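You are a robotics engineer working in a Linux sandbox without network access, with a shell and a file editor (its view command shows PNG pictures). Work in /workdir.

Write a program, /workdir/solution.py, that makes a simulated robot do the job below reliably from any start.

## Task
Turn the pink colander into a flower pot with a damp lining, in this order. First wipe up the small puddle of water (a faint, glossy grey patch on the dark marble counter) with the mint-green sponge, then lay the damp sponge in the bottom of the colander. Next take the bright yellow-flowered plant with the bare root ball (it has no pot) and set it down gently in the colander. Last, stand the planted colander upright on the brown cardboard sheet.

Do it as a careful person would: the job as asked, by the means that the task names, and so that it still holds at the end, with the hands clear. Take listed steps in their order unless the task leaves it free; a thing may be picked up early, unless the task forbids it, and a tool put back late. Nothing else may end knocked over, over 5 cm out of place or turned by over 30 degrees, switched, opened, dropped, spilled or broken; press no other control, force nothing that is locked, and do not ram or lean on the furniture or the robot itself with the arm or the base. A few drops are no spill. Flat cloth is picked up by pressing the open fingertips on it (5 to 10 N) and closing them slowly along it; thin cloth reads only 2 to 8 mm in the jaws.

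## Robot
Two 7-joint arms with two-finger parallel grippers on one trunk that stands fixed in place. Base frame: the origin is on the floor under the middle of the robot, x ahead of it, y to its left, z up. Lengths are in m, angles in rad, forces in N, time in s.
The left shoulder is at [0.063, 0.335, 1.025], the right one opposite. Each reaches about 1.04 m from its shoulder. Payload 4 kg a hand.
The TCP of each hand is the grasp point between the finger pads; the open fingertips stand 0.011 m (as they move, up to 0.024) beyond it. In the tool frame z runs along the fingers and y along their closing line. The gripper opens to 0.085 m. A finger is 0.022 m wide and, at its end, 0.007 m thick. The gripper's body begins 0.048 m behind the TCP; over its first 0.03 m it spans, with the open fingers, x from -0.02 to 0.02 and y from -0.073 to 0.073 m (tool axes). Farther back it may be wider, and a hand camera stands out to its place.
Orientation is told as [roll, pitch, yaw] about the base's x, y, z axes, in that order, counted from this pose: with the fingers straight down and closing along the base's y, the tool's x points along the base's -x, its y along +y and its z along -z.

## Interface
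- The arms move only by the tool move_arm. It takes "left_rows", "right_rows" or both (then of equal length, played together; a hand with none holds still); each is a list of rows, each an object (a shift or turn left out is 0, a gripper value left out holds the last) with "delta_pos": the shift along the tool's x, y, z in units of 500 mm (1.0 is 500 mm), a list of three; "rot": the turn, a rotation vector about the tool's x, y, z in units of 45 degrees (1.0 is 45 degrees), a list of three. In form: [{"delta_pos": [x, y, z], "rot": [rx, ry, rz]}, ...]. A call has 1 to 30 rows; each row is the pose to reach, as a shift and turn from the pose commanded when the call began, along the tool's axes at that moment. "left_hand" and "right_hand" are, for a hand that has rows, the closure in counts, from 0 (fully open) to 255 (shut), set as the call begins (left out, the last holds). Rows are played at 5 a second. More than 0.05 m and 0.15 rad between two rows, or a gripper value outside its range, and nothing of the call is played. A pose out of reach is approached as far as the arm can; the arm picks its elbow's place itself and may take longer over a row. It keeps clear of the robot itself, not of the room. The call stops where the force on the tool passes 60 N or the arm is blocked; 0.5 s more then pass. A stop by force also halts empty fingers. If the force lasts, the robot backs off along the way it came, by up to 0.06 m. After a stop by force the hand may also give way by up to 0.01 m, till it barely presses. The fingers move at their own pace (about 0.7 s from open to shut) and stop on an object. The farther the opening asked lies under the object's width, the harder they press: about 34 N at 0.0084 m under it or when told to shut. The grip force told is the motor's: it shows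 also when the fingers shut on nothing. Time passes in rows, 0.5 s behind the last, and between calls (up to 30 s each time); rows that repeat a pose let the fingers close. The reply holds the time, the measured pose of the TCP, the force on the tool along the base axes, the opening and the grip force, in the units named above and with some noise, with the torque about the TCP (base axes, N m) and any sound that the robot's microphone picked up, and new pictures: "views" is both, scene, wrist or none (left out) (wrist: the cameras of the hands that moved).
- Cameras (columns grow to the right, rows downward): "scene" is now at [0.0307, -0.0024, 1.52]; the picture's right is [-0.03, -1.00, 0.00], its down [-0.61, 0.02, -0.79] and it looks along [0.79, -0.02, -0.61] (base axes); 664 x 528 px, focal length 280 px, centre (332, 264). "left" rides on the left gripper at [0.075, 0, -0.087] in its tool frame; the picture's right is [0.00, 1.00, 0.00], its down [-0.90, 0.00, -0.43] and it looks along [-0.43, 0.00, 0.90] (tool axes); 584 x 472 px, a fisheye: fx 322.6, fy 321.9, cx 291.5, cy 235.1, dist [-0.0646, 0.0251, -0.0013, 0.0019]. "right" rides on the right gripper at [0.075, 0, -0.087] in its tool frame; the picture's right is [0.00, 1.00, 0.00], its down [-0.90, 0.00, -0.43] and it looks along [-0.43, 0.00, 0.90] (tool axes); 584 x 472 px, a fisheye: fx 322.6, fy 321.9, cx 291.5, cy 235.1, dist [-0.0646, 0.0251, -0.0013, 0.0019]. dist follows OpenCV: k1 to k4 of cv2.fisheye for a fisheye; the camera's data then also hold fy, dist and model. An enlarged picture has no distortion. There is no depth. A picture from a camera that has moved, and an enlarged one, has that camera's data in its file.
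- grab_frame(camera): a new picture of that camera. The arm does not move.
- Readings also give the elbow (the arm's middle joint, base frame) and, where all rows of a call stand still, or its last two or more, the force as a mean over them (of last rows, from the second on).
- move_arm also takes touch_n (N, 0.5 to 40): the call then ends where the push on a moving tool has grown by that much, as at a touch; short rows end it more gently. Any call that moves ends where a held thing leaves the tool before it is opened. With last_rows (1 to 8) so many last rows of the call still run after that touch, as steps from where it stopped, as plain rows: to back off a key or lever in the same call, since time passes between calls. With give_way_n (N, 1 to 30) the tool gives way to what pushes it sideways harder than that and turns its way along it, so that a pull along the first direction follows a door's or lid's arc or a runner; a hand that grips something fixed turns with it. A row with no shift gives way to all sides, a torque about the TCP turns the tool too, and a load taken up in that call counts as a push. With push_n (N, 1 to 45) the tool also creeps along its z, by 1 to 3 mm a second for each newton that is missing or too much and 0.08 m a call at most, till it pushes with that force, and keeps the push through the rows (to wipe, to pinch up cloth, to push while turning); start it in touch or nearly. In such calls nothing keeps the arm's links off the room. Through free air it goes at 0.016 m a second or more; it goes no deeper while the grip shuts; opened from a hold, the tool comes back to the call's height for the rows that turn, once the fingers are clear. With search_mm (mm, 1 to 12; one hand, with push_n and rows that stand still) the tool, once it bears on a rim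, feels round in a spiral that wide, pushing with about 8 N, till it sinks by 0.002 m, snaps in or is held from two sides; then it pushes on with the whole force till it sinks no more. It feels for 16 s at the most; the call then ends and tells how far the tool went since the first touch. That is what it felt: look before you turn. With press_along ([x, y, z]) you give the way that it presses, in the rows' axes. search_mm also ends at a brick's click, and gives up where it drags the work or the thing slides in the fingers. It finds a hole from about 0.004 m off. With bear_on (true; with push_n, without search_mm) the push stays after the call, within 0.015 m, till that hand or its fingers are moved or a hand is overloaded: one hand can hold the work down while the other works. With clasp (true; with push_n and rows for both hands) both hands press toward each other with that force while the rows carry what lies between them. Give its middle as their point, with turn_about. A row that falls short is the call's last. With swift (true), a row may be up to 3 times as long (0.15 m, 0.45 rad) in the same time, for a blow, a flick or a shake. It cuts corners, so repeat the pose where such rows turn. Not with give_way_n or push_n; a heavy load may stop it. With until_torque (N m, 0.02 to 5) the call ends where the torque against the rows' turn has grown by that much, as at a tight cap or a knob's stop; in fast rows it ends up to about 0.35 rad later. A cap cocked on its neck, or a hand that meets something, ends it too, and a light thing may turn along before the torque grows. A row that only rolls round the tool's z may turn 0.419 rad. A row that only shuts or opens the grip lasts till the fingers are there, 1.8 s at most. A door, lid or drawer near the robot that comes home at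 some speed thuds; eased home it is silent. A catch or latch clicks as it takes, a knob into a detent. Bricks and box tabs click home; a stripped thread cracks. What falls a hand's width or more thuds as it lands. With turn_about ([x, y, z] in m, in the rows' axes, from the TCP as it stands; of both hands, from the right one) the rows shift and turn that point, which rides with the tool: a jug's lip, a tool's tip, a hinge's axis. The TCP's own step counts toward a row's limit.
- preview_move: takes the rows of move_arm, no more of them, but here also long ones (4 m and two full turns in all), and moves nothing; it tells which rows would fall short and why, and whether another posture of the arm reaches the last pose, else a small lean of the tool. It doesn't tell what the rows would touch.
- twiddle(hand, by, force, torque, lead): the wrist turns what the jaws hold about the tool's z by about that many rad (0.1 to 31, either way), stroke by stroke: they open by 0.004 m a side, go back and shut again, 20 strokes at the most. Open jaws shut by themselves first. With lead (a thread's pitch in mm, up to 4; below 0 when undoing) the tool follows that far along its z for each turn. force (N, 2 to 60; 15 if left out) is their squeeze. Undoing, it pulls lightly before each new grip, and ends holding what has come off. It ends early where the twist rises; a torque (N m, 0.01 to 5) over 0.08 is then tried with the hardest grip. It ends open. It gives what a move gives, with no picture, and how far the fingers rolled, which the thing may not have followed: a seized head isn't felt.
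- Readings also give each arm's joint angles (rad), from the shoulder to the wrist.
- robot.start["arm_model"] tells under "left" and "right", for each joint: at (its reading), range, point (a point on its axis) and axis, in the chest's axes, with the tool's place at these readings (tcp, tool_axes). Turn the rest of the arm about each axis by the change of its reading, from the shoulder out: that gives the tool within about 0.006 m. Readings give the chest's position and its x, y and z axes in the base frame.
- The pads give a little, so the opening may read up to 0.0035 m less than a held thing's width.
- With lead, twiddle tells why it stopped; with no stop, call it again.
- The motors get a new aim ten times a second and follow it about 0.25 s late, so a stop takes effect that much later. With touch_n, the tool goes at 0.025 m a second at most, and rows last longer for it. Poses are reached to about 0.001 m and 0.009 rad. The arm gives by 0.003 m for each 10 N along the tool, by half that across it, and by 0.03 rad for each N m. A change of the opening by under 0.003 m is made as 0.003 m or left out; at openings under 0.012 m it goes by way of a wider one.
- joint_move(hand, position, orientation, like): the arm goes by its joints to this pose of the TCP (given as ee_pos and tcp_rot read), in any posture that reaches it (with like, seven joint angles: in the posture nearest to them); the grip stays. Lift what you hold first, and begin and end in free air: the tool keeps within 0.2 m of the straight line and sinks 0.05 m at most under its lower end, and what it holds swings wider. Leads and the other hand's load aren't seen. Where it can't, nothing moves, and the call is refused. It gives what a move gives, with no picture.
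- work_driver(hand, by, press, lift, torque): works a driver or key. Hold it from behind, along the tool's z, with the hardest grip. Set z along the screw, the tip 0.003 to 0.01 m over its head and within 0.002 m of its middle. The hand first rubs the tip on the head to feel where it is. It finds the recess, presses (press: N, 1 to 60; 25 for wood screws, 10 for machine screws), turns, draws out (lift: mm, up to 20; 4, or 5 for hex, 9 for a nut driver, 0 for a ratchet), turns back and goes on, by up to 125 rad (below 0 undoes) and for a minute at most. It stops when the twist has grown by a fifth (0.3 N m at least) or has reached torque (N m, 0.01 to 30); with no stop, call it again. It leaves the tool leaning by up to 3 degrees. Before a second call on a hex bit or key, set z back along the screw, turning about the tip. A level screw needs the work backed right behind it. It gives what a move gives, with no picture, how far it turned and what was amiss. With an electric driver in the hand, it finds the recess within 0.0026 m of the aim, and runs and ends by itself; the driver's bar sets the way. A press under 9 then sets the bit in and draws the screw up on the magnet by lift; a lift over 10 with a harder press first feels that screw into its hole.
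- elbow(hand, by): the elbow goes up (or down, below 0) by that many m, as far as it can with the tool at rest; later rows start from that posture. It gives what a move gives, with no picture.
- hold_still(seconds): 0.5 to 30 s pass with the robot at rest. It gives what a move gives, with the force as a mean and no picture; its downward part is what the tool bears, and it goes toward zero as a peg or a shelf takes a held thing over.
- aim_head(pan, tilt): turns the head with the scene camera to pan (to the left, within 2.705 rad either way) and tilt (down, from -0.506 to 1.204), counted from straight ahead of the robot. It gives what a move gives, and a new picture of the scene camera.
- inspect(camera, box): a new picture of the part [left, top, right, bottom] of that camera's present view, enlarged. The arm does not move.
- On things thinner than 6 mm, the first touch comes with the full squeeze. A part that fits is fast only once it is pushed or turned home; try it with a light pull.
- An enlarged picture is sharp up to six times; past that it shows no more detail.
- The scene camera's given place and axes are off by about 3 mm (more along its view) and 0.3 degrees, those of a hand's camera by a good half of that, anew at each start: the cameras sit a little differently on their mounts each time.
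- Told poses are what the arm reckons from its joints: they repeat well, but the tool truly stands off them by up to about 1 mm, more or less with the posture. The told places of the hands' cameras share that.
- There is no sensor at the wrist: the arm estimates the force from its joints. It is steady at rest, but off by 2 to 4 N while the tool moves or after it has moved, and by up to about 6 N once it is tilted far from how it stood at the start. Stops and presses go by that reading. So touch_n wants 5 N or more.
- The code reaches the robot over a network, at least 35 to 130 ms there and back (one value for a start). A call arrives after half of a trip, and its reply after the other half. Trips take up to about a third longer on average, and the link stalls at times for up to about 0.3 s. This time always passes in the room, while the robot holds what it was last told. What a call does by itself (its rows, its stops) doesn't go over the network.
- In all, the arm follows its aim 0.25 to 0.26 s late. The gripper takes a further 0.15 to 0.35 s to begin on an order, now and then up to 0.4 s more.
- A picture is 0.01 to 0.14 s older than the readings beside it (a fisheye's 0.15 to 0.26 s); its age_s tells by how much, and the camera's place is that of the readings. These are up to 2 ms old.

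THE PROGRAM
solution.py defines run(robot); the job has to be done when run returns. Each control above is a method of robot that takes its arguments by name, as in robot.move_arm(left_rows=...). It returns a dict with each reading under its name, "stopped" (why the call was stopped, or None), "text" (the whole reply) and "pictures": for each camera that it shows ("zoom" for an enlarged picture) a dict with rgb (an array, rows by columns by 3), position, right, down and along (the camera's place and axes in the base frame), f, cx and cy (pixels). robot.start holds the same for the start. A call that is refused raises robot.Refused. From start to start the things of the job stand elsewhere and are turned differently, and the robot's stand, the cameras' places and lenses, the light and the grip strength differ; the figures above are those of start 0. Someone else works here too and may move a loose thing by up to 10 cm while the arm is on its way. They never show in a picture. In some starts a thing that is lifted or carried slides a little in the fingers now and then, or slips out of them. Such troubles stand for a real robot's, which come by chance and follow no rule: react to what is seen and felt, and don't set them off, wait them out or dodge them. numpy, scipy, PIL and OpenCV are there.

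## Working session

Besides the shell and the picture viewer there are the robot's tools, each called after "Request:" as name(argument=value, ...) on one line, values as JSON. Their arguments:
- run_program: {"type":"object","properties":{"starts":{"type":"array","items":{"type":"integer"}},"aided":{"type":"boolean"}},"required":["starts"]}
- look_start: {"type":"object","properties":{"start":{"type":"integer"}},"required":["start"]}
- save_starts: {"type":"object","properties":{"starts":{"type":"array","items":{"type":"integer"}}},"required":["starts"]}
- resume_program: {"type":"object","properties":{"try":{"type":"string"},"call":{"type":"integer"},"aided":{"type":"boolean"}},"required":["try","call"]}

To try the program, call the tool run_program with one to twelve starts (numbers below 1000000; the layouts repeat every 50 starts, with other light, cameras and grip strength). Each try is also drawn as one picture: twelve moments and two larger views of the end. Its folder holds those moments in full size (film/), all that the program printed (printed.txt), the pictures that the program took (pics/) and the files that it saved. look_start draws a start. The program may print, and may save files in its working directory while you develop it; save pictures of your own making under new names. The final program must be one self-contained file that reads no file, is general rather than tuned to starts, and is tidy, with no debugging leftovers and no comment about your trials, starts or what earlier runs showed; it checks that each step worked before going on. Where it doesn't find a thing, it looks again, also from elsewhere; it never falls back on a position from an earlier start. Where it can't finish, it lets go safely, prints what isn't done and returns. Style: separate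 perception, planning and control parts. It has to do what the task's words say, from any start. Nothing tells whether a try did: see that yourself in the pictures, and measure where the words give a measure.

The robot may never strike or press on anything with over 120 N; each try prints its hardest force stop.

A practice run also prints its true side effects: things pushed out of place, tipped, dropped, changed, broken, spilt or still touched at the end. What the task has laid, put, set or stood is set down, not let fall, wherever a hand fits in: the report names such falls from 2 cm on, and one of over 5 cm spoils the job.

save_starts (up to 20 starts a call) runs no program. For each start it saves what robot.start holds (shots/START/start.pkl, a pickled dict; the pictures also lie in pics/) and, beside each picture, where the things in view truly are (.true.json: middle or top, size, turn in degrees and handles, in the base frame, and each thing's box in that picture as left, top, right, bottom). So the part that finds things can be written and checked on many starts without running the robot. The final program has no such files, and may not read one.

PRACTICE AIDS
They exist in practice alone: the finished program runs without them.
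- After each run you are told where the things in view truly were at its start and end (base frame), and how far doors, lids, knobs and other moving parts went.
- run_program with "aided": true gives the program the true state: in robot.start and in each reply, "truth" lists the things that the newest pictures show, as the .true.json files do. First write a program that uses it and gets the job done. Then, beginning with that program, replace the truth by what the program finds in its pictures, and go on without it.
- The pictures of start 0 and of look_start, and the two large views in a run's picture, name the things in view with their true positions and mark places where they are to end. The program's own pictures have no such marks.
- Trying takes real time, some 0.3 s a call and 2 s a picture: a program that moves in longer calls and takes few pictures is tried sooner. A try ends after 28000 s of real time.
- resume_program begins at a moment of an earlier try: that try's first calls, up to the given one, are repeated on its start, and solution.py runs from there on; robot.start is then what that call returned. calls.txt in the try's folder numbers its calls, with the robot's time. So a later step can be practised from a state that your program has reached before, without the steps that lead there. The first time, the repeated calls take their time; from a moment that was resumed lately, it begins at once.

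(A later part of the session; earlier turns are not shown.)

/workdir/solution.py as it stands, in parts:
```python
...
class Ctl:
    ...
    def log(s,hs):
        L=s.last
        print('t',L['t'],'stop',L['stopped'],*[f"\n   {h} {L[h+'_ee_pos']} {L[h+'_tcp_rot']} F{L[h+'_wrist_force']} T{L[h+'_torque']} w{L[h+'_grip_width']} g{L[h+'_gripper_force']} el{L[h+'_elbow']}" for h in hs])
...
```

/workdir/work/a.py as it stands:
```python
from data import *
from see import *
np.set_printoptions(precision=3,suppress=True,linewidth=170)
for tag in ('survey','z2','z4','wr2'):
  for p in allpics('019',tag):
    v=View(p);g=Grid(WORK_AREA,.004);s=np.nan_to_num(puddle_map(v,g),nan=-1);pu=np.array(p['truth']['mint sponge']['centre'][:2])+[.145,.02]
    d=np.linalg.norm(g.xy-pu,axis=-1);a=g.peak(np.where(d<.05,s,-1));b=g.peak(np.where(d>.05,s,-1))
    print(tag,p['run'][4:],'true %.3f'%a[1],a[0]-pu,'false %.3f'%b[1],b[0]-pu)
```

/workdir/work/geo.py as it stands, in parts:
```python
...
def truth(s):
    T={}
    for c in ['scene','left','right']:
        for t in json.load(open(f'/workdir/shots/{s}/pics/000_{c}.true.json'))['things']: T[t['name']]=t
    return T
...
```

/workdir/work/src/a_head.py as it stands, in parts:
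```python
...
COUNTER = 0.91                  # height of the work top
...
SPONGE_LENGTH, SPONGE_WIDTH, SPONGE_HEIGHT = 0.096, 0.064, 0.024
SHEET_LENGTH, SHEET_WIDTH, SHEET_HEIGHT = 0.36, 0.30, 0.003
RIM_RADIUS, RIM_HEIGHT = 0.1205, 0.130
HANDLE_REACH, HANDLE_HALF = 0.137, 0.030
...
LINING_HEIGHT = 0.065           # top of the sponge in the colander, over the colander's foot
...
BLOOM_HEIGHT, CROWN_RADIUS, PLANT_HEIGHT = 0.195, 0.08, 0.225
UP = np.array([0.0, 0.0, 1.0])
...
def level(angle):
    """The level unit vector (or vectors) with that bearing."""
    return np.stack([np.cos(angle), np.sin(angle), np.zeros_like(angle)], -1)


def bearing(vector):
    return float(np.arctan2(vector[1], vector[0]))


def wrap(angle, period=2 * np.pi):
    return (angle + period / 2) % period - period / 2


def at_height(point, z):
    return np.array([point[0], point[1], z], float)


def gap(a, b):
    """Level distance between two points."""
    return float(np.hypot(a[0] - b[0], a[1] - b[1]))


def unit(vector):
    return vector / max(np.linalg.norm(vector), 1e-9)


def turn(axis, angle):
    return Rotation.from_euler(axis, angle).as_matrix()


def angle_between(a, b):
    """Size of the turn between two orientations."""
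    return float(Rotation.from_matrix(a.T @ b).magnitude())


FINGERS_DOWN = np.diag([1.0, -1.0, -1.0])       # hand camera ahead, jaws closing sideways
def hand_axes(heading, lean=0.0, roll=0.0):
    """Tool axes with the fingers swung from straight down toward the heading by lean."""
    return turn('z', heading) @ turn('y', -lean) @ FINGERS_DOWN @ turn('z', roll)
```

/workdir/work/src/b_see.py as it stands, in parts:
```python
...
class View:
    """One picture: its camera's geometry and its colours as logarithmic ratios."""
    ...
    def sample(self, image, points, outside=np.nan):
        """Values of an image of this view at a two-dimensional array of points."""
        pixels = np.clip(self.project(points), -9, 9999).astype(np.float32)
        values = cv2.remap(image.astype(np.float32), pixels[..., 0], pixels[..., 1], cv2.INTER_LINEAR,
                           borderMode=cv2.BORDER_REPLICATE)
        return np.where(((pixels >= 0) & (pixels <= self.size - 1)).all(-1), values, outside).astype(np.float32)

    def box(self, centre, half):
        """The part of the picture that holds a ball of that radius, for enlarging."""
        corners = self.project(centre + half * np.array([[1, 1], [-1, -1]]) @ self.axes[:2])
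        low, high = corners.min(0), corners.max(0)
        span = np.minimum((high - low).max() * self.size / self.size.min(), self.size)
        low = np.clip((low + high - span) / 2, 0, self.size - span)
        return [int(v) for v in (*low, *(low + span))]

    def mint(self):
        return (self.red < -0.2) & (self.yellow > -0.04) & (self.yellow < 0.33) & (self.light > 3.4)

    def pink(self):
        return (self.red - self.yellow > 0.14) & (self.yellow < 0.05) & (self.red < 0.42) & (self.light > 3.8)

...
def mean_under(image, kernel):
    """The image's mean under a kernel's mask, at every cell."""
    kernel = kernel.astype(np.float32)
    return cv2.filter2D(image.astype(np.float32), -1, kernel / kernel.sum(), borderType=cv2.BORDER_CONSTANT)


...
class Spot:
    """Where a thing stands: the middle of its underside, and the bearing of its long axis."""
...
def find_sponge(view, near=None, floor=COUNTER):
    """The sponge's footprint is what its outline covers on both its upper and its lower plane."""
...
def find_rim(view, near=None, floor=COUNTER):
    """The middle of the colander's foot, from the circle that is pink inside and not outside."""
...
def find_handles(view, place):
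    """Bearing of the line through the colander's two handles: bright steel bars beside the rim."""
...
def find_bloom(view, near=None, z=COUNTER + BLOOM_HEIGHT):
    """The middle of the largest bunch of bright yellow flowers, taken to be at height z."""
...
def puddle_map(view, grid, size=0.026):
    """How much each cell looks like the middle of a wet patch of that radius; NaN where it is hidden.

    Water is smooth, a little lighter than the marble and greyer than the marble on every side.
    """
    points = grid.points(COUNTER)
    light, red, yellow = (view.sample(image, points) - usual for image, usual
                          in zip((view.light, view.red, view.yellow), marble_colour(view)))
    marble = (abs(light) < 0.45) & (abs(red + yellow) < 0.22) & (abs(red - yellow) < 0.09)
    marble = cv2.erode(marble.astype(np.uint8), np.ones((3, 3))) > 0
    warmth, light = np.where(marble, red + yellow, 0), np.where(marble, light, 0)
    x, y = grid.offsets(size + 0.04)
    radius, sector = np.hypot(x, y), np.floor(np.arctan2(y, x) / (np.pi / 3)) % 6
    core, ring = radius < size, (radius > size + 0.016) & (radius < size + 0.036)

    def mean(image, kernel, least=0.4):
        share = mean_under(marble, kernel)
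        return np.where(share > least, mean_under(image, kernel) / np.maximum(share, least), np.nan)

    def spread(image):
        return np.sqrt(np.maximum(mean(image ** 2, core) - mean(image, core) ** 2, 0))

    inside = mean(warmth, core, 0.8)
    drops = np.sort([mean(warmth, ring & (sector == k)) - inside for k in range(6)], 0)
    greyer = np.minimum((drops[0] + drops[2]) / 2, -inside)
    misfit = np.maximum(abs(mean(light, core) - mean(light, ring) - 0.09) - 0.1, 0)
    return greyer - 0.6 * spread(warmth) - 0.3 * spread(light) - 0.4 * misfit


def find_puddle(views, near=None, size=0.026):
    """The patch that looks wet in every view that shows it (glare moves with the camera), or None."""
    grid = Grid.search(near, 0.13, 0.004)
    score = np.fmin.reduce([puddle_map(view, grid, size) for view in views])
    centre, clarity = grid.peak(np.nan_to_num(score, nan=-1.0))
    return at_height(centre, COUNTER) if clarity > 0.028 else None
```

```bash
cd /workdir/work && python - <<'E'
s=open('src/b_see.py').read()
s=s.replace("""    misfit = np.maximum(abs(mean(light, core) - mean(light, ring) - 0.09) - 0.1, 0)
    return greyer - 0.6 * spread(warmth) - 0.3 * spread(light) - 0.4 * misfit
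""","""    lighter = mean(light, core)
    misfit = np.maximum(abs(lighter - mean(light, ring) - 0.09) - 0.1, 0) + np.maximum(0.05 - lighter, 0)
    cramped = np.maximum(0.75 - mean_under(marble | (view.sample(view.pink(), points, 0) > 0.5), ring), 0)
    return greyer - 0.6 * spread(warmth) - 0.3 * spread(light) - 0.4 * misfit - 0.15 * cramped
""")
s=s.replace("""    marble = cv2.erode(marble.astype(np.uint8), np.ones((3, 3))) > 0
""","""    marble &= view.sample(view.above_fingers(), points, 0) > 0.5
    marble = cv2.erode(marble.astype(np.uint8), np.ones((3, 3))) > 0
""")
s=s.replace("""    def mint(self):""","""    def above_fingers(self):
        \"\"\"The part of a hand's picture that its own fingers never cover.\"\"\"
        rows = np.indices(self.light.shape)[0]
        return (rows < self.centre[1] + 0.07 * self.focal[1]) | (self.lens is None)

    def mint(self):""")
open('src/b_see.py','w').write(s)
E
python a.py | awk '{k=$1; t=$4; for(i=5;i<=NF;i++) if($i=="false") f=$(i+1); T[k]=T[k]" "t; F[k]=F[k]" "f} END{for(k in T) print k,"\n true",T[k],"\n false",F[k]}'
cd src && cat > c_plan.py <<'E'

# ------------------------------------------------------------------ planning: the arms

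SHOULDER = {'left': np.array([0.063, 0.335, 1.025]), 'right': np.array([0.063, -0.335, 1.025])}
OUTWARD = {'left': 1, 'right': -1}
UPPER_ARM, FOREARM, HAND = 0.421, 0.314, 0.31
JAW_SPAN = 0.085

# Balls that fill the gripper, its camera and the wrist: x, y, z in the tool frame, and radius.
HAND_SHAPE = np.array([
    [0, 0.048, 0.0, 0.013], [0, -0.048, 0.0, 0.013], [0, 0.054, -0.055, 0.022], [0, -0.054, -0.055, 0.022],
    [0, 0, -0.085, 0.042], [0, 0, -0.135, 0.048], [0, 0, -0.19, 0.047], [0, 0, -0.25, 0.05], [0, 0, -HAND, 0.056],
    [0.079, 0, -0.095, 0.02], [0.055, 0.03, -0.147, 0.02], [0.055, -0.03, -0.147, 0.02], [-0.04, 0, -0.098, 0.022]])


@dataclass
class Pose:
    """Place and axes of a tool."""
    point: np.ndarray
    axes: np.ndarray

    def shifted(self, shift):
        return Pose(self.point + shift, self.axes)

    def raised_to(self, z):
        return Pose(at_height(self.point, z), self.axes)

    def backed(self, distance):
        return self.shifted(-distance * self.axes[:, 2])

    def toward(self, other, share):
        twist = Rotation.from_matrix(self.axes.T @ other.axes).as_rotvec()
        return Pose(self.point + share * (other.point - self.point),
                    self.axes @ Rotation.from_rotvec(share * twist).as_matrix())


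def to_arm_terms(side, pose):
    """A pose as its arm sees it: radius, bearing and height, the fingers' swing and the wrist's twist."""
    direction = bearing(pose.point - SHOULDER[side])
    axes = turn('z', -direction) @ pose.axes
    swing = unit(np.cross(-UP, axes[:, 2])) * np.arccos(np.clip(-axes[2, 2], -1, 1))
    twist = bearing(Rotation.from_rotvec(-swing).apply(axes[:, 0]))
    return np.array([gap(pose.point, SHOULDER[side]), direction, pose.point[2], swing[0], swing[1], twist])


def from_arm_terms(side, terms):
    radius, direction, z, swing_x, swing_y, twist = terms
    swing = Rotation.from_rotvec([swing_x, swing_y, 0]).as_matrix()
    return Pose(at_height(SHOULDER[side] + radius * level(direction), z),
                turn('z', direction) @ swing @ turn('z', twist) @ FINGERS_DOWN)


def arc(side, start, goal):
    """The way between two poses that swings round the shoulder and never winds the wrist up."""
    first, last = to_arm_terms(side, start), to_arm_terms(side, goal)
    return lambda share: from_arm_terms(side, first + share * (last - first))


def parked(side):
    return from_arm_terms(side, [0.42, OUTWARD[side] * np.radians(72), 1.26, 0.0, -0.4, 0.0])


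def wrist_and_elbow(side, pose, swivel=0.0):
    """Where the wrist is, and the elbow when it is swivelled by that much from its highest place."""
    wrist = pose.backed(HAND).point
    span = np.linalg.norm(wrist - SHOULDER[side])
    along = (wrist - SHOULDER[side]) / span
    ahead = np.clip((span ** 2 + UPPER_ARM ** 2 - FOREARM ** 2) / (2 * span), 0, UPPER_ARM)
    above = unit(UP - along[2] * along)
    aside = np.cos(swivel) * above + np.sin(swivel) * np.cross(along, above)
    return wrist, SHOULDER[side] + ahead * along + np.sqrt(UPPER_ARM ** 2 - ahead ** 2) * aside


def reach_margin(side, *poses):
    """How far the worst of these poses is from the ends of the arm's joints, roughly in metres."""
    margins = []
    for pose in poses:
        wrist, elbow = wrist_and_elbow(side, pose)
        span = np.linalg.norm(wrist - SHOULDER[side])
        bend = np.arccos(np.clip(unit(wrist - elbow) @ pose.axes[:, 2], -1, 1))
        margins += [0.722 - span, span - 0.275, 0.15 * (1.98 - bend), 0.1 * (2.5 - abs(to_arm_terms(side, pose)[5]))]
    return min(margins)


def clearance(side, posts, *poses):
    """Least distance of the hand and forearm from upright posts, given as x, y, radius and top."""
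    if not len(posts):
        return 1.0
    balls = []
    for pose in poses:
        balls.append(np.column_stack([pose.point + HAND_SHAPE[:, :3] @ pose.axes.T, HAND_SHAPE[:, 3]]))
        for swivel in (-0.7, 0.0, 0.7):
            wrist, elbow = wrist_and_elbow(side, pose, swivel)
            balls.append([[*(wrist + share * (elbow - wrist)), 0.048] for share in (0.25, 0.5, 0.8)])
    balls, posts = np.vstack(balls)[:, None], np.asarray(posts)
    beside = np.linalg.norm(balls[..., :2] - posts[:, :2], axis=-1) - posts[:, 2]
    over = balls[..., 2] - posts[:, 3]
    outside = np.hypot(np.maximum(beside, 0), np.maximum(over, 0)) + np.minimum(np.maximum(beside, over), 0)
    return float((outside - balls[..., 3]).min())


def colander_posts(colander):
    x, y, floor = colander.place
    top = floor + RIM_HEIGHT + 0.002
    if colander.yaw is None:
        return [(x, y, HANDLE_REACH + 0.008, top)]
    grips = [colander.place + (HANDLE_REACH - 0.014) * level(colander.yaw + half + off)
             for half in (0, np.pi) for off in (-0.2, 0, 0.2)]
    return [(x, y, RIM_RADIUS, top)] + [(grip[0], grip[1], 0.022, top) for grip in grips]


def plant_posts(foot):
    return [(foot[0], foot[1], CROWN_RADIUS, foot[2] + PLANT_HEIGHT)]


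def plan_route(side, start, goal, posts):
    """Waypoints from start to goal, going higher where the direct arc passes too near the posts."""
    wanted = min(0.04, clearance(side, posts, start, goal) - 0.002)
    routes = []
    for z in (0.0, 1.12, 1.17, 1.22, 1.27, 1.32):
        stops = [start] + [end.raised_to(z) for end in (start, goal) if end.point[2] < z - 0.01] + [goal]
        passed = [arc(side, a, b)(share) for a, b in zip(stops, stops[1:]) for share in np.linspace(0.1, 1, 10)]
        lack = max(wanted - clearance(side, posts, *passed), 0) + 0.3 * max(-reach_margin(side, *passed), 0)
        routes.append((lack + 0.001 * z, stops[1:]))
    return min(routes, key=lambda route: route[0])[1]


def best_of(options):
    """The option of least cost among pairs of cost and option, or None."""
    return min(options, key=lambda entry: entry[0])[1] if options else None


# ------------------------------------------------------------------ planning: the steps

SPONGE_GRIP = 0.024             # height of the TCP over the underside of the held sponge
STROKE = 0.055                  # half the length of a wiping stroke

BALL_GRIP = 0.045               # height of the TCP over the underside of the held root ball
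PICK_LEAN = np.radians(70)      # any steeper, and the hand camera meets the crown
RELEASE_LEAN = np.radians(55)   # any flatter, and the gripper meets the rim
RELEASE_AHEAD = 0.008           # the plant rights itself toward the hand as the hand leaves

WALL_GRIP, WALL_RADIUS, WALL_LEAN = 0.098, 0.103, np.radians(23)


def plan_sponge_grasp(sponge, posts):
    """Arm and pose that take the sponge across its width from above."""
    options = []
    for side in SHOULDER:
        for heading in (sponge.yaw, sponge.yaw + np.pi):
            for lean in (0.0, 0.3, -0.3):
                pose = Pose(sponge.place + SPONGE_GRIP * UP, hand_axes(heading, lean))
                hover = pose.backed(0.16)
                room = clearance(side, posts, pose, pose.backed(0.05), pose.backed(0.1))
                if reach_margin(side, pose, hover) > 0 and room > -0.01:
                    terms = to_arm_terms(side, pose)
                    options.append((0.02 * abs(terms[5]) + 0.1 * terms[0] + 0.2 * abs(lean) - 5 * min(room, 0.02),
                                    (side, pose)))
    return best_of(options)


def plan_stroke(side, puddle, posts):
    """The two ends of a stroke of the sponge's long side across the puddle, at the counter's height."""
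    options = []
    for heading in np.radians(np.arange(-180, 180, 10)):
        middle = Pose(puddle + SPONGE_GRIP * UP, hand_axes(heading))
        for half in (STROKE, 0.6 * STROKE):
            ends = [middle.shifted(sign * half * middle.axes[:, 1]) for sign in (-1, 1)]
            room = clearance(side, posts, *ends, middle, *(end.backed(0.06) for end in ends))
            if reach_margin(side, *ends, *(end.backed(0.1) for end in ends)) > 0 and room > 0:
                options.append((0.01 * abs(to_arm_terms(side, middle)[5]) - min(room, 0.05) - half, ends))
    return best_of(options)


def release_pose(colander, heading):
    """Where the hand lets the plant go: its ball on the lining, the gripper just clear of the rim."""
    return Pose(colander.place + RELEASE_AHEAD * level(heading) + (LINING_HEIGHT + BALL_GRIP + 0.002) * UP,
                hand_axes(heading, RELEASE_LEAN))


def plan_release_heading(side, colander, lining_yaw=None):
    """The heading for setting the plant in: along the sponge, so that the ball's edge lands on it."""
    options = []
    for heading in np.radians(np.arange(-110, 111, 3)):
        pose = release_pose(colander, heading)
        margin = reach_margin(side, pose, pose.shifted(0.1 * UP), pose.backed(0.12))
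        if margin > 0:
            cost = -min(margin, 0.05) + 0.02 * abs(heading + OUTWARD[side] * np.radians(55))
            if colander.yaw is not None:
                cost += 0.03 * max(0.5 - abs(wrap(heading - colander.yaw, np.pi)), 0)
            if lining_yaw is not None:
                cost += 0.3 * abs(wrap(heading - lining_yaw, np.pi))
            options.append((cost, heading))
    return best_of(options)


def plan_plant_grasp(foot, posts):
    """Arm and pose that take the standing root ball from the side that is open to the arm."""
    options = []
    for side in SHOULDER:
        for heading in np.radians(np.arange(10, 101, 3)):
            pose = Pose(foot + BALL_GRIP * UP, hand_axes(heading, PICK_LEAN))
            way = [pose, pose.backed(0.06), pose.backed(0.13)]
            margin = reach_margin(side, *way, pose.backed(0.13).shifted(0.17 * UP), pose.shifted(0.16 * UP))
            room = clearance(side, posts, *way)
            if margin > 0 and room > 0.005:
                cost = 0.03 * abs(heading - np.radians(45)) - min(margin, 0.04) - 2 * min(room, 0.06)
                options.append((cost + 0.1 * (side == 'left'), (side, pose)))
    return best_of(options)


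def wall_pose(place, heading, roll):
    """The jaws astride the colander's wall, the fingers pointing down along it toward the heading."""
    return Pose(place - WALL_RADIUS * level(heading) + WALL_GRIP * UP, hand_axes(heading, WALL_LEAN, roll))


def plan_set_down(side, goal, roll):
    """The pose that stands the held colander as near the goal as the arm reaches, and how far short it is."""
    heading = bearing(goal - SHOULDER[side])
    for short in np.arange(0, 0.3, 0.003):
        pose = wall_pose(goal - short * level(heading), heading, roll)
        if reach_margin(side, pose, pose.shifted(0.018 * UP)) > 0:
            break
    return pose, short


def plan_colander_grasp(colander, goal):
    """Arm, heading and roll for pinching the wall between the handles."""
    options = []
    for side in SHOULDER:
        facing = bearing(colander.place - SHOULDER[side])
        for roll in (np.pi / 2, -np.pi / 2):
            _, short = plan_set_down(side, goal, roll)
            for heading in facing + np.radians(np.arange(-75, 76, 3)):
                pose = wall_pose(colander.place, heading, roll)
                margin = reach_margin(side, pose, pose.backed(0.12))
                free = abs(wrap(heading - colander.yaw, np.pi))
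                if margin > 0 and free > np.radians(38):
                    cost = (3 * short - min(margin, 0.04) - 0.05 * min(free, np.radians(55))
                            + 0.02 * abs(heading - bearing(goal - SHOULDER[side]))
                            + 0.01 * abs(to_arm_terms(side, pose)[5]) + 0.1 * gap(goal, SHOULDER[side]))
                    options.append((cost, (side, heading, roll)))
    return best_of(options)

E
cd .. && cat > see.py <<'E'
exec(''.join(open('/workdir/work/src/'+f).read() for f in('a_head.py','b_see.py','c_plan.py')))
E
cat > t_plan.py <<'E'
from data import *
from geo import truth
from see import *
import time
D=lambda a:None if a is None else int(round(np.degrees(a)))
for s in range(30):
    T=truth(s);t=time.time()
    col=Spot(at_height(T['colander']['centre'],.91),np.radians(T['colander']['yaw']+8));pl=at_height(T['yellow kalanchoe']['centre'],.91);sp=Spot(at_height(T['mint sponge']['centre'],.91),np.radians(-35));card=np.array(T['spray card']['top'])
    P=colander_posts(col);o=[s]
    sd,g=plan_sponge_grasp(sp,P);o+=['sp',sd[0],D(bearing(g.axes[:,0])),'%.3f'%clearance(sd,P,g,g.backed(.05))]
    e=plan_stroke(sd,sp.place+[.145,.02,0],P);o+=['wipe',D(bearing(e[0].axes[:,0])),'%.3f %.3f'%(gap(e[0].point,e[1].point),clearance(sd,P,*e))]
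    r=plan_plant_grasp(pl,P)
    if r: sd,g=r;o+=['plant',sd[0],D(bearing(g.axes[:,2])),'%.3f %.3f'%(clearance(sd,P,g,g.backed(.13)),reach_margin(sd,g,g.backed(.13)))]
    else: o+=['plant NONE']
    o+=['rel',D(plan_release_heading('right',col)),D(plan_release_heading('left',col))]
    sd,h,roll=plan_colander_grasp(col,card);o+=['col',sd[0],D(h),D(roll),D(wrap(col.yaw,np.pi)),'short %.3f'%plan_set_down(sd,card,roll)[1]]
    print(*o,'%.1fs'%(time.time()-t))
E
python t_plan.py
```

```text
survey 
 true  0.069 0.058 0.054 0.061 0.056 0.044 0.058 0.074 0.046 0.058 0.059 0.056 
 false  0.014 -0.001 0.002 0.005 -0.005 -0.001 0.002 0.001 0.019 0.006 0.009 0.005
z2 
 true  0.071 0.060 0.060 0.074 0.058 0.056 0.065 0.086 0.061 0.064 0.066 0.066 
 false  0.007 0.008 -0.018 -0.003 -0.004 -0.007 0.013 0.004 0.017 0.009 0.002 0.007
wr2 
 true  0.037 0.032 0.041 0.039 0.042 0.034 0.040 0.031 0.029 0.041 0.042 0.035 
 false  -0.022 0.006 -0.010 -0.010 0.007 -0.011 -0.011 -0.021 -0.022 -0.000 -0.013 0.011
z4 
 true  0.071 0.061 0.065 0.067 0.057 0.055 0.060 0.077 0.060 0.062 0.066 0.065 
 false  -0.012 -0.013 -0.034 -0.017 -0.009 -0.009 -0.015 -0.026 -0.029 -0.014 -0.017 -0.009
0 sp r -35 0.066 wipe -10 0.110 0.063 plant r 34 0.058 0.048 rel 55 -47 col l -18 90 -74 short 0.021 0.3s
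1 sp r -35 0.098 wipe 0 0.110 0.066 plant r 46 0.129 0.141 rel 55 -56 col l -38 90 16 short 0.009 0.3s
2 sp r -35 0.115 wipe 0 0.110 0.127 plant r 40 0.064 0.165 rel 64 -56 col l -10 90 -81 short 0.000 0.3s
3 sp r -35 0.065 wipe 0 0.110 0.075 plant r 46 0.102 0.165 rel 58 -53 col l -17 90 -80 short 0.000 0.3s
4 sp r -35 0.196 wipe 0 0.110 0.163 plant r 34 0.064 0.168 rel 55 -47 col l -8 90 -73 short 0.000 0.3s
5 sp r -35 0.051 wipe -10 0.110 0.046 plant r 46 0.110 0.155 rel 55 -56 col r 62 90 5 short 0.000 0.2s
6 sp r -35 0.155 wipe 0 0.110 0.140 plant r 43 0.066 0.117 rel 52 -56 col l -21 90 80 short 0.000 0.3s
7 sp r -35 0.117 wipe -10 0.110 0.132 plant r 46 0.100 0.068 rel 58 -56 col l -20 90 87 short 0.000 0.2s
8 sp r -35 0.102 wipe 0 0.110 0.103 plant r 31 0.058 0.058 rel 58 -56 col l -15 90 79 short 0.000 0.3s
9 sp r -35 0.129 wipe 0 0.110 0.104 plant r 34 0.064 0.132 rel 55 -56 col l -55 -90 2 short 0.000 0.3s
10 sp r -35 0.168 wipe 0 0.110 0.153 plant r 31 0.058 0.069 rel 55 -56 col l -14 90 85 short 0.000 0.3s
11 sp r -35 0.179 wipe 0 0.110 0.150 plant r 40 0.064 0.136 rel 64 -71 col l -16 90 -81 short 0.000 0.3s
12 sp r -35 0.189 wipe 0 0.110 0.167 plant r 28 0.062 0.075 rel 64 -65 col l -16 90 85 short 0.000 0.3s
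13 sp r -35 0.122 wipe 0 0.110 0.088 plant r 10 0.051 0.130 rel 58 -56 col l -24 90 31 short 0.018 0.3s
14 sp r -35 0.035 wipe 0 0.110 0.051 plant r 46 0.142 0.101 rel 55 -56 col l -14 90 -87 short 0.000 0.2s
15 sp r -35 0.184 wipe 0 0.110 0.163 plant r 43 0.068 0.163 rel 64 -65 col l -17 90 85 short 0.000 0.2s
16 sp r -35 0.114 wipe 0 0.110 0.116 plant r 46 0.107 0.174 rel 58 -56 col l -20 90 83 short 0.000 0.2s
17 sp r -35 0.089 wipe 0 0.110 0.058 plant r 16 0.064 0.159 rel 55 -56 col r 49 90 -6 short 0.000 0.2s
18 sp r -35 0.158 wipe -10 0.110 0.118 plant r 25 0.060 0.152 rel 55 -56 col r 34 90 -21 short 0.018 0.3s
19 sp r -35 0.108 wipe 0 0.110 0.087 plant r 46 0.071 0.126 rel 64 -62 col l -51 -90 6 short 0.000 0.2s
20 sp r -35 0.160 wipe 0 0.110 0.129 plant r 16 0.050 0.047 rel 55 -56 col l -58 -90 -2 short 0.000 0.3s
21 sp r -35 0.205 wipe 0 0.110 0.166 plant r 46 0.098 0.159 rel 55 -56 col l -32 90 23 short 0.000 0.2s
22 sp r -35 0.195 wipe 0 0.110 0.169 plant r 16 0.018 0.046 rel 61 -74 col l -21 90 -86 short 0.000 0.2s
23 sp r -35 0.168 wipe -10 0.110 0.141 plant r 46 0.112 0.088 rel 61 -56 col r 22 -90 -88 short 0.000 0.2s
24 sp r -35 0.123 wipe 0 0.110 0.081 plant r 34 0.060 0.080 rel 55 -56 col r -29 -90 28 short 0.000 0.2s
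25 sp r -35 0.098 wipe 0 0.110 0.106 plant r 34 0.063 0.136 rel 76 -35 col l -17 90 -78 short 0.000 0.2s
26 sp r -35 0.147 wipe -10 0.110 0.117 plant r 46 0.098 0.139 rel 61 -56 col r -22 -90 34 short 0.000 0.2s
27 sp r -35 0.185 wipe 0 0.110 0.164 plant r 34 0.041 0.031 rel 55 -56 col l -22 90 85 short 0.000 0.3s
28 sp r -35 0.161 wipe 0 0.110 0.125 plant r 43 0.063 0.157 rel 55 -56 col l -46 -90 9 short 0.000 0.2s
29 sp r -35 0.128 wipe -10 0.110 0.118 plant r 37 0.064 0.169 rel 70 -38 col r 20 -90 -67 short 0.000 0.2s
```

```bash
cd /workdir/work/src && cat > d_ctl.py <<'E'

# ------------------------------------------------------------------ control

class Setback(Exception):
    """A step did not go as planned; it may be tried again after a new look."""


def closure(opening):
    return int(round(255 * (1 - np.clip(opening / JAW_SPAN, 0, 1))))


def in_rows(way, step, spin):
    """The poses along a way, easing in and out, no farther apart than step and spin."""
    fine = [way(share) for share in np.linspace(0, 1, 13)]
    need = 12 * max(max(np.linalg.norm(b.point - a.point) / step, angle_between(a.axes, b.axes) / spin)
                    for a, b in zip(fine, fine[1:]))
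    count = max(int(np.ceil(need)), 1)
    pace = np.minimum(np.minimum(np.arange(1, count + 3), np.arange(count + 2, 0, -1)) / 2.5, 1) if count > 3 else np.ones(count)
    return [way(share) for share in np.cumsum(pace) / pace.sum()]


class Rig:
    """The robot and its latest readings."""

    def __init__(self, robot):
        self.robot = robot
        self.readings = dict(robot.start)
        self.overview = None

    def call(self, control, **arguments):
        try:
            reply = getattr(self.robot, control)(**arguments)
        except self.robot.Refused as refusal:
            raise Setback(f'{control} was refused: {refusal}')
        self.readings.update(reply)
        return reply

    def pose(self, side):
        return Pose(np.array(self.readings[side + '_ee_pos']),
                    turn('xyz', self.readings[side + '_tcp_rot']) @ np.diag([-1.0, 1.0, -1.0]))

    def opening(self, side):
        return self.readings[side + '_grip_width']

    def squeeze(self, side):
        return self.readings[side + '_gripper_force']

    def look(self, camera='scene'):
        view = View(self.call('grab_frame', camera=camera)['pictures'][camera])
        if camera == 'scene':
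            self.overview = view
        return view

    def turn_head(self, pan, tilt):
        self.overview = View(self.call('aim_head', pan=pan, tilt=tilt)['pictures']['scene'])
        return self.overview

    def zoom(self, centre, half):
        return View(self.call('inspect', camera='scene', box=self.overview.box(centre, half))['pictures']['zoom'])

    def rows(self, side, poses):
        now = self.pose(side)
        return [{'delta_pos': (now.axes.T @ (pose.point - now.point) / 0.5).tolist(),
                 'rot': (Rotation.from_matrix(now.axes.T @ pose.axes).as_rotvec() / (np.pi / 4)).tolist()}
                for pose in poses]

    def play(self, paths, **options):
        """Play lists of poses, one for each hand named; returns why the robot stopped, or None."""
        count = max(len(path) for path in paths.values())
        paths = {side: path + path[-1:] * (count - len(path)) for side, path in paths.items()}
        for first in range(0, count, 30):
            rows = {side + '_rows': self.rows(side, path[first:first + 30]) for side, path in paths.items()}
            stopped = self.call('move_arm', **rows, **options)['stopped']
            if stopped:
                return stopped
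        return None

    def follow(self, paths):
        """Play the paths through free air and make sure that their ends were reached."""
        stopped = self.play(paths)
        if stopped:
            raise Setback(stopped)
        for side, path in paths.items():
            now = self.pose(side)
            if np.linalg.norm(now.point - path[-1].point) > 0.012 or angle_between(now.axes, path[-1].axes) > 0.08:
                raise Setback(f'the {side} hand fell short of {path[-1].point.round(3)}')

    def line(self, side, goals, step, spin=0.08):
        poses, start = [], self.pose(side)
        for goal in goals:
            poses += in_rows(lambda share: start.toward(goal, share), step, spin)
            start = goal
        return poses

    def move(self, side, *goals, step=0.02, spin=0.08):
        """Straight lines through the goals."""
        self.follow({side: self.line(side, goals, step, spin)})

    def route(self, side, goal, posts, step=0.042, spin=0.13):
        poses, start = [], self.pose(side)
        for stop in plan_route(side, start, goal, posts):
            poses += in_rows(arc(side, start, stop), step, spin)
            start = stop
        return poses

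    def travel(self, side, goal, posts, **pace):
        """Swing to the goal, clear of the posts."""
        self.follow({side: self.route(side, goal, posts, **pace)})

    def park(self, posts, sides=('left', 'right')):
        away = [side for side in sides if np.linalg.norm(self.pose(side).point - parked(side).point) > 0.02]
        if away:
            self.follow({side: self.route(side, parked(side), posts) for side in away})

    def lower(self, side, goal, touch):
        """Go slowly toward the goal until the tool bears on something; tells whether it did."""
        stopped = self.play({side: self.line(side, [goal], 0.004)}, touch_n=touch)
        if stopped and 'as much as was asked' not in stopped:
            raise Setback(stopped)
        return bool(stopped)

    def grip(self, side, opening):
        """Move the jaws and wait for them."""
        for _ in range(2):
            still = {side + '_rows': [{'delta_pos': [0, 0, 0]}] * 4, side + '_hand': closure(opening)}
            if not self.call('move_arm', **still)['stopped']:
                return

E
cat > e_job.py <<'E'

# ------------------------------------------------------------------ the job

HEAD_TILT = 0.72
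LINING_FLOOR = COUNTER + LINING_HEIGHT - SPONGE_HEIGHT


class Job:
    """The four steps. Each looks before it acts, checks what it did, and raises Setback otherwise."""

    def __init__(self, robot):
        self.rig = Rig(robot)
        self.holder = None              # the hand that holds something
        self.colander = None            # Spot
        self.plant = None               # middle of the root ball's underside
        self.lining_yaw = None
        self.head_error = np.zeros(3)   # of the scene camera at the colander, as a hand's camera shows it

    # ---- looking

    def posts(self):
        return ((colander_posts(self.colander) if self.colander else [])
                + (plant_posts(self.plant) if self.plant is not None else []))

    def views(self):
        """Ever more views of the counter: from the head, then from the free hands."""
        for pan in (0.0, 0.45, -0.45):
            yield self.rig.turn_head(pan, HEAD_TILT)
        self.rig.turn_head(0.0, HEAD_TILT)
        for side in SHOULDER:
            if side != self.holder:
                for direction in (0.0, -0.7 * OUTWARD[side]):
                    self.rig.travel(side, from_arm_terms(side, [0.5, direction, 1.27, 0, -0.75, 0]), self.posts())
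                    yield self.rig.look(side)
                self.rig.park(self.posts(), [side])

    def search(self, name, finder):
        for view in self.views():
            found = finder(view)
            if found is not None:
                return found
        raise Setback(f'the {name} was not found')

    def survey(self):
        """Clear the view and note what stands in the arms' way."""
        self.rig.park(self.posts(), [side for side in SHOULDER if side != self.holder])
        self.locate_colander()
        bloom = find_bloom(self.rig.overview)
        if bloom is not None and self.plant is None:
            self.plant = at_height(bloom, COUNTER)

    def locate_colander(self, floor=COUNTER):
        rough = self.search('colander', lambda view: find_rim(view, None, floor))
        view = self.rig.zoom(rough + 0.1 * UP, 0.18)
        place = find_rim(view, rough, floor)
        place = rough if place is None else place
        self.colander = Spot(place - self.head_error, find_handles(view, place))

    def colander_moved(self):
        """Look whether the colander still stands where it was seen; if not, note its new place."""
        view = self.rig.zoom(self.colander.place + 0.1 * UP, 0.26)
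        place = find_rim(view, self.colander.place)
        if place is None or gap(place - self.head_error, self.colander.place) < 0.006:
            return False
        self.colander = Spot(place - self.head_error, find_handles(view, place))
        return True

    def watch_counter(self, side, point):
        """Two views of a place on the counter, from the head and from that hand."""
        heading = bearing(point - SHOULDER[side]) - 0.35 * OUTWARD[side]
        lookout = Pose(point - 0.2 * level(heading) + 0.17 * UP, hand_axes(heading, np.radians(45)))
        self.rig.travel(side, lookout, self.posts())
        return [self.rig.zoom(point, 0.17), self.rig.look(side)]

    # ---- the sponge

    def take_sponge(self, floor=COUNTER):
        rig = self.rig
        sponge = self.search('sponge', lambda view: find_sponge(view, None, floor))
        posts = self.posts() if floor == COUNTER else []
        side = None
        for height in (0.17, 0.17, 0.17, 0.07, 0.07, 0.07):
            plan = plan_sponge_grasp(sponge, posts)
            if plan is None:
                raise Setback('no hand can get at the sponge')
            if side not in (None, plan[0]):
                rig.park(self.posts(), [side])
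            if side is not None and height > 0.1 and gap(rig.pose(side).point, sponge.place) < 0.03:
                continue
            side, grasp = plan
            rig.travel(side, grasp.backed(height), posts)
            seen = find_sponge(rig.look(side), sponge.place, floor)
            if seen is None:
                raise Setback('the sponge is no longer where it was seen')
            sponge, shift = seen, gap(seen.place, sponge.place)
            if height < 0.1 and shift < 0.012:
                break
        else:
            raise Setback('the sponge keeps moving')
        grasp = Pose(sponge.place + SPONGE_GRIP * UP,
                     turn('z', wrap(sponge.yaw - bearing(grasp.axes[:, 0]), np.pi)) @ grasp.axes)
        if rig.opening(side) < 0.08:
            rig.grip(side, JAW_SPAN)
        rig.move(side, grasp.backed(0.04), grasp, step=0.012)
        self.holder = side
        rig.grip(side, SPONGE_WIDTH - 0.012)
        rig.move(side, grasp.shifted(0.035 * UP), step=0.012)
        self.check_sponge()

    def check_sponge(self):
        side = self.holder
        if self.rig.squeeze(side) < 1.0 or not sponge_in_jaws(self.rig.look(side), self.rig.pose(side)):
            self.rig.grip(side, JAW_SPAN)
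            self.holder = None
            raise Setback('the sponge is not in the hand')

    def wipe(self):
        rig = self.rig
        if self.puddle is None:
            rough = self.search('puddle', lambda view: find_puddle([view]))
            side = self.holder or min(SHOULDER, key=lambda arm: gap(SHOULDER[arm], rough))
            self.puddle = find_puddle(self.watch_counter(side, rough), rough)
            if self.puddle is None:
                raise Setback('what looked like the puddle does not look wet from nearby')
        if self.holder is None:
            self.take_sponge()
        side = self.holder
        self.colander_moved()
        ends = plan_stroke(side, self.puddle, self.posts())
        if ends is None:
            raise Setback('there is no room to wipe')
        across = 0.012 * ends[0].axes[:, 0]
        rig.travel(side, ends[0].shifted(across + 0.03 * UP), self.posts(), step=0.025)
        self.check_sponge()
        if not rig.lower(side, ends[0].shifted(across - 0.008 * UP), touch=5):
            raise Setback('the sponge did not meet the counter')
        z = rig.pose(side).point[2]
        strokes = [end.shifted(sign * across).raised_to(z) for end, sign in zip(ends[::-1] + ends, (1, -1, -1, 1))]
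        for goals in ([strokes[0]], [strokes[3].shifted(-2 * across), strokes[2]]):
            z = rig.pose(side).point[2]
            stopped = rig.play({side: rig.line(side, [goal.raised_to(z) for goal in goals], 0.012)}, push_n=5)
            if stopped:
                raise Setback(stopped)
        rig.move(side, rig.pose(side).shifted(0.04 * UP), step=0.012)
        self.check_sponge()
        rest = find_puddle(self.watch_counter(side, self.puddle), self.puddle, size=0.014)
        if rest is not None:
            self.puddle = rest
            raise Setback('some water is left')

    def line(self):
        rig = self.rig
        if self.holder is None:
            self.take_sponge()
        side = self.holder
        self.locate_colander()
        heading = plan_release_heading('right', self.colander)
        axes = min((hand_axes(heading + half) for half in (0, np.pi)),
                   key=lambda axes: abs(to_arm_terms(side, Pose(self.colander.place, axes))[5]))
        for attempt in range(3):
            rig.travel(side, Pose(self.colander.place + 0.19 * UP, axes), self.posts(), step=0.03)
            self.check_sponge()
            place = find_rim(rig.look(side), self.colander.place)
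            if place is None:
                raise Setback('the colander is no longer where it was seen')
            shift, self.colander.place = self.colander.place - place, place
            if np.linalg.norm(shift) < 0.02:
                break
        if attempt == 0:
            self.head_error = self.head_error + shift
        down = Pose(at_height(place, LINING_FLOOR + SPONGE_GRIP), axes)
        rig.move(side, down.shifted(0.08 * UP), down.shifted(0.012 * UP), step=0.015)
        rig.lower(side, down.shifted(-0.012 * UP), touch=5)
        rig.grip(side, SPONGE_WIDTH + 0.012)
        self.holder = None
        rig.move(side, down.shifted(0.04 * UP), down.shifted(0.14 * UP), step=0.02)
        lining = find_sponge(rig.look(side), place, LINING_FLOOR)
        if lining is None or gap(lining.place, place) > 0.015:
            raise Setback('the sponge does not lie in the bottom of the colander')
        self.lining_yaw = lining.yaw
        rig.grip(side, JAW_SPAN)

    # ---- the plant

    def take_plant(self):
        rig = self.rig
        bloom = self.search('plant', find_bloom)
        self.plant = find_ball([rig.zoom(bloom - 0.08 * UP, 0.17)], at_height(bloom, COUNTER))
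        plan = plan_plant_grasp(self.plant, colander_posts(self.colander))
        if plan is None:
            raise Setback('no hand can get at the root ball')
        side, grasp = plan
        rig.park(self.posts(), [other for other in SHOULDER if other != side])
        rig.travel(side, grasp.backed(0.13).shifted(0.17 * UP), self.posts())
        for back in (0.13, 0.06):
            self.plant = find_ball([rig.look(side)], self.plant)
            grasp = Pose(self.plant + BALL_GRIP * UP, grasp.axes)
            rig.move(side, grasp.backed(back), step=0.025)
        self.plant = find_ball([rig.look(side)], self.plant)
        grasp = Pose(self.plant + BALL_GRIP * UP, grasp.axes)
        rig.move(side, grasp.backed(0.045), grasp.shifted(-0.004 * UP), grasp, step=0.008)
        self.holder = side
        rig.grip(side, 0.074)
        rig.look(side)
        rig.move(side, grasp.shifted(0.02 * UP), step=0.006)
        self.plant = None
        self.check_plant()

    def check_plant(self):
        if self.rig.squeeze(self.holder) < 5:
            raise Setback('the plant is not in the hand')

    def pot(self):
        rig = self.rig
        self.take_plant()
        side = self.holder
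        held = rig.pose(side)
        rig.move(side, held.backed(0.03).raised_to(COUNTER + 0.205), step=0.018)
        self.check_plant()
        heading = plan_release_heading(side, self.colander, self.lining_yaw)
        rig.travel(side, release_pose(self.colander, heading).raised_to(COUNTER + 0.205), [], step=0.028, spin=0.07)
        self.check_plant()
        rig.look(side)
        self.colander_moved()
        release = release_pose(self.colander, heading)
        rig.move(side, release.raised_to(COUNTER + 0.2), release.shifted(0.014 * UP), step=0.012)
        self.check_plant()
        rig.lower(side, release, touch=5)
        rig.grip(side, JAW_SPAN)
        self.holder = None
        here = rig.pose(side)
        rig.move(side, here.backed(0.025).shifted(0.002 * UP), here.backed(0.12).shifted(0.015 * UP), step=0.007)
        rig.look(side)
        self.plant = self.colander.place + LINING_HEIGHT * UP
        rig.park(self.posts())

    # ---- the colander

    def stand(self):
        rig = self.rig
        self.locate_colander()
        sheet = self.search('cardboard sheet', find_sheet)
        if self.colander.yaw is None:
            raise Setback("the colander's handles were not found")
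        side, heading, roll = plan_colander_grasp(self.colander, sheet.place)
        rig.travel(side, wall_pose(self.colander.place, heading, roll).backed(0.12), self.posts())
        rig.grip(side, 0.045)
        find_rim(rig.look(side), self.colander.place)
        grasp = wall_pose(self.colander.place, heading, roll)
        rig.move(side, grasp.backed(0.07), grasp, step=0.012)
        rig.look(side)
        self.holder = side
        rig.grip(side, 0.0)
        rig.move(side, grasp.shifted(0.018 * UP), step=0.004)
        rig.look(side)
        down, short = plan_set_down(side, sheet.place, roll)
        rig.move(side, down.shifted(0.016 * UP), step=0.014, spin=0.04)
        rig.look(side)
        rig.lower(side, down.shifted(-0.002 * UP), touch=9)
        rig.grip(side, 0.04)
        self.holder = None
        rig.move(side, rig.pose(side).backed(0.08), step=0.012)
        self.colander = Spot(sheet.place, None)
        self.plant = self.colander.place + LINING_HEIGHT * UP
        rig.park(self.posts())
        self.locate_colander(COUNTER + SHEET_HEIGHT)


def run(robot):
    job = Job(robot)
    job.puddle = None
    job.survey()
    for step in (job.wipe, job.line, job.pot, job.stand):
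        for attempt in range(2 if step == job.wipe else 1):
            try:
                step()
                break
            except Setback as setback:
                print(f'{step.__name__}: {setback}')
        else:
            if step != job.wipe:
                job.rig.look()
                return
E
cat >> b_see.py <<'E'

def sponge_in_jaws(view, pose):
    """Whether a hand's own camera shows mint green just ahead of its jaws."""
    spots = np.stack(np.meshgrid(np.linspace(0.012, 0.03, 5), np.linspace(-0.015, 0.015, 5), [0.004]), -1)[:, :, 0]
    return view.sample(view.mint(), pose.point + spots @ pose.axes.T, 0).mean() > 0.5

E
cd .. && cat > dev.py <<'E'


# dev only
import json as _json, sys as _sys
class _Spy:
    def __init__(s, robot):
        s.__dict__.update(_r=robot, log=[], truth={t['name']: t for t in robot.start.get('truth', [])}, tag='', n=0, trace=open('trace.txt', 'w'))
    def __getattr__(s, k):
        f = getattr(s._r, k)
        if not callable(f) or k == 'Refused':
            return f
        def call(**kw):
            fr = _sys._getframe(1); names = []
            while fr:
                if isinstance(fr.f_locals.get('self'), Job): names.append(fr.f_code.co_name)
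                fr = fr.f_back
            s.tag = '.'.join(names[::-1])
            r = f(**kw); s.n += 1
            for t in r.get('truth', []):
                s.truth[t['name']] = t
            o = [s.n, r.get('t'), s.tag, k]
            for h in ('left', 'right'):
                if h + '_rows' in kw or kw.get('hand') == h:
                    o += [h[0], r.get(h + '_ee_pos'), 'F', r.get(h + '_wrist_force'), 'w', r.get(h + '_grip_width'), 'g', r.get(h + '_gripper_force'), 'q', np.round(r.get(h + '_joint angles', 0), 1).tolist()]
            if k == 'move_arm':
                o += ['|'] + [f"{n[:2]}{t['centre']} {t.get('yaw', '')} t{t.get('tilt', '')}" for n, t in s.truth.items() if n in {'wipe': ['mint sponge'], 'line': ['mint sponge', 'colander']}.get(s.tag.split('.')[0], ['colander', 'yellow kalanchoe'])]
            if r.get('stopped'): o += ['STOP', r['stopped'][:90]]
            if 'sound' in str(list(r)): o += [v for kk, v in r.items() if 'sound' in kk]
            print(*o, file=s.trace, flush=True)
            for cam, p in (r.get('pictures') or {}).items():
                s.log.append(dict(cam=cam, of=kw.get('camera', cam), tag=s.tag, n=s.n, t=r.get('t'), pos=[float(x) for x in p['position']], f=float(p['f']), truth=dict(s.truth),
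                                  state={k: v for k, v in r.items() if k.endswith(('ee_pos', 'tcp_rot', 'grip_width'))}))
            if r.get('pictures'):
                _json.dump(s.log, open('piclog.json', 'w'))
            return r
        return call
_run = run
def run(robot):
    global SPY
    SPY = _Spy(robot)
    _run(SPY)
    T = SPY.truth
    if T: print('END', *[f"{n[:3]}{T[n]['centre']} t{T[n].get('tilt')}" for n in ('mint sponge', 'colander', 'yellow kalanchoe')])
E
cat > aid.py <<'E'
def find_ball(views, near):
    t = SPY.truth['yellow kalanchoe']
    return at_height(np.array(t['centre']) + turn('z', np.radians(t['yaw'])) @ [.002, -.0096, 0], COUNTER)
E
cat > build.sh <<'E'
#!/bin/sh
cd /workdir/work && cat src/a_head.py src/b_see.py src/c_plan.py src/d_ctl.py src/e_job.py "$@" > ../solution.py && python -c "import ast;ast.parse(open('../solution.py').read())" && wc -l ../solution.py
E
chmod +x build.sh; ./build.sh dev.py aid.py
```

```text
1041 ../solution.py
```

Request:
run_program(starts=[1,5], aided=true)

```text
start 1: the program ran to its end; ended at 145 s after 81 calls; force stops 0; side effects: boot tipped; boot was pushed out of place; kalanchoe yellow is still touched; picture: runs/020_start1/film.png
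truly, at the start (base frame, m): mint sponge middle [0.55, -0.37, 0.922]; colander middle [0.555, -0.087, 0.976], turned -172.0 degrees; yellow kalanchoe middle [0.505, 0.403, 1.023], turned -51.0 degrees; spray card top [0.921, 0.084, 0.913], turned -86.0 degrees
truly, at the end (base frame, m): mint sponge middle [0.913, 0.084, 0.966]; colander middle [0.913, 0.088, 0.98], turned -145.0 degrees; yellow kalanchoe middle [0.21, -0.789, 1.236], turned -161.0 degrees; spray card top [0.921, 0.084, 0.913], turned -86.0 degrees; lid middle [0.51, -0.8, 1.087], turned 90.0 degrees; rain boot middle [0.054, -1.005, 0.96], turned -76.0 degrees; spray paint can middle [0.51, -0.8, 0.998], turned 90.0 degrees
END min[0.913, 0.084, 0.966] tNone col[0.913, 0.088, 0.98] t0 yel[0.21, -0.789, 1.236] t97

start 5: the program ran to its end; ended at 139 s after 81 calls; force stops 0; side effects: none; picture: runs/020_start5/film.png
truly, at the start (base frame, m): mint sponge middle [0.55, -0.42, 0.922]; colander middle [0.557, -0.184, 0.976], turned -3.0 degrees; yellow kalanchoe middle [0.595, 0.334, 1.023], turned 147.0 degrees; spray card top [0.87, -0.038, 0.913], turned 90.0 degrees
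truly, at the end (base frame, m): mint sponge middle [0.89, -0.041, 0.964]; colander middle [0.881, -0.034, 0.98], turned -36.0 degrees; yellow kalanchoe middle [0.823, 0.031, 1.059], turned 110.0 degrees; spray card top [0.87, -0.038, 0.913], turned 90.0 degrees; rain boot middle [0.28, -1.0, 1.096], turned -70.0 degrees; lid middle [0.51, -0.85, 1.087], turned 90.0 degrees; spray paint can middle [0.51, -0.85, 0.998], turned 90.0 degrees
END min[0.89, -0.041, 0.964] tNone col[0.881, -0.034, 0.98] t0 yel[0.823, 0.031, 1.059] t36
```

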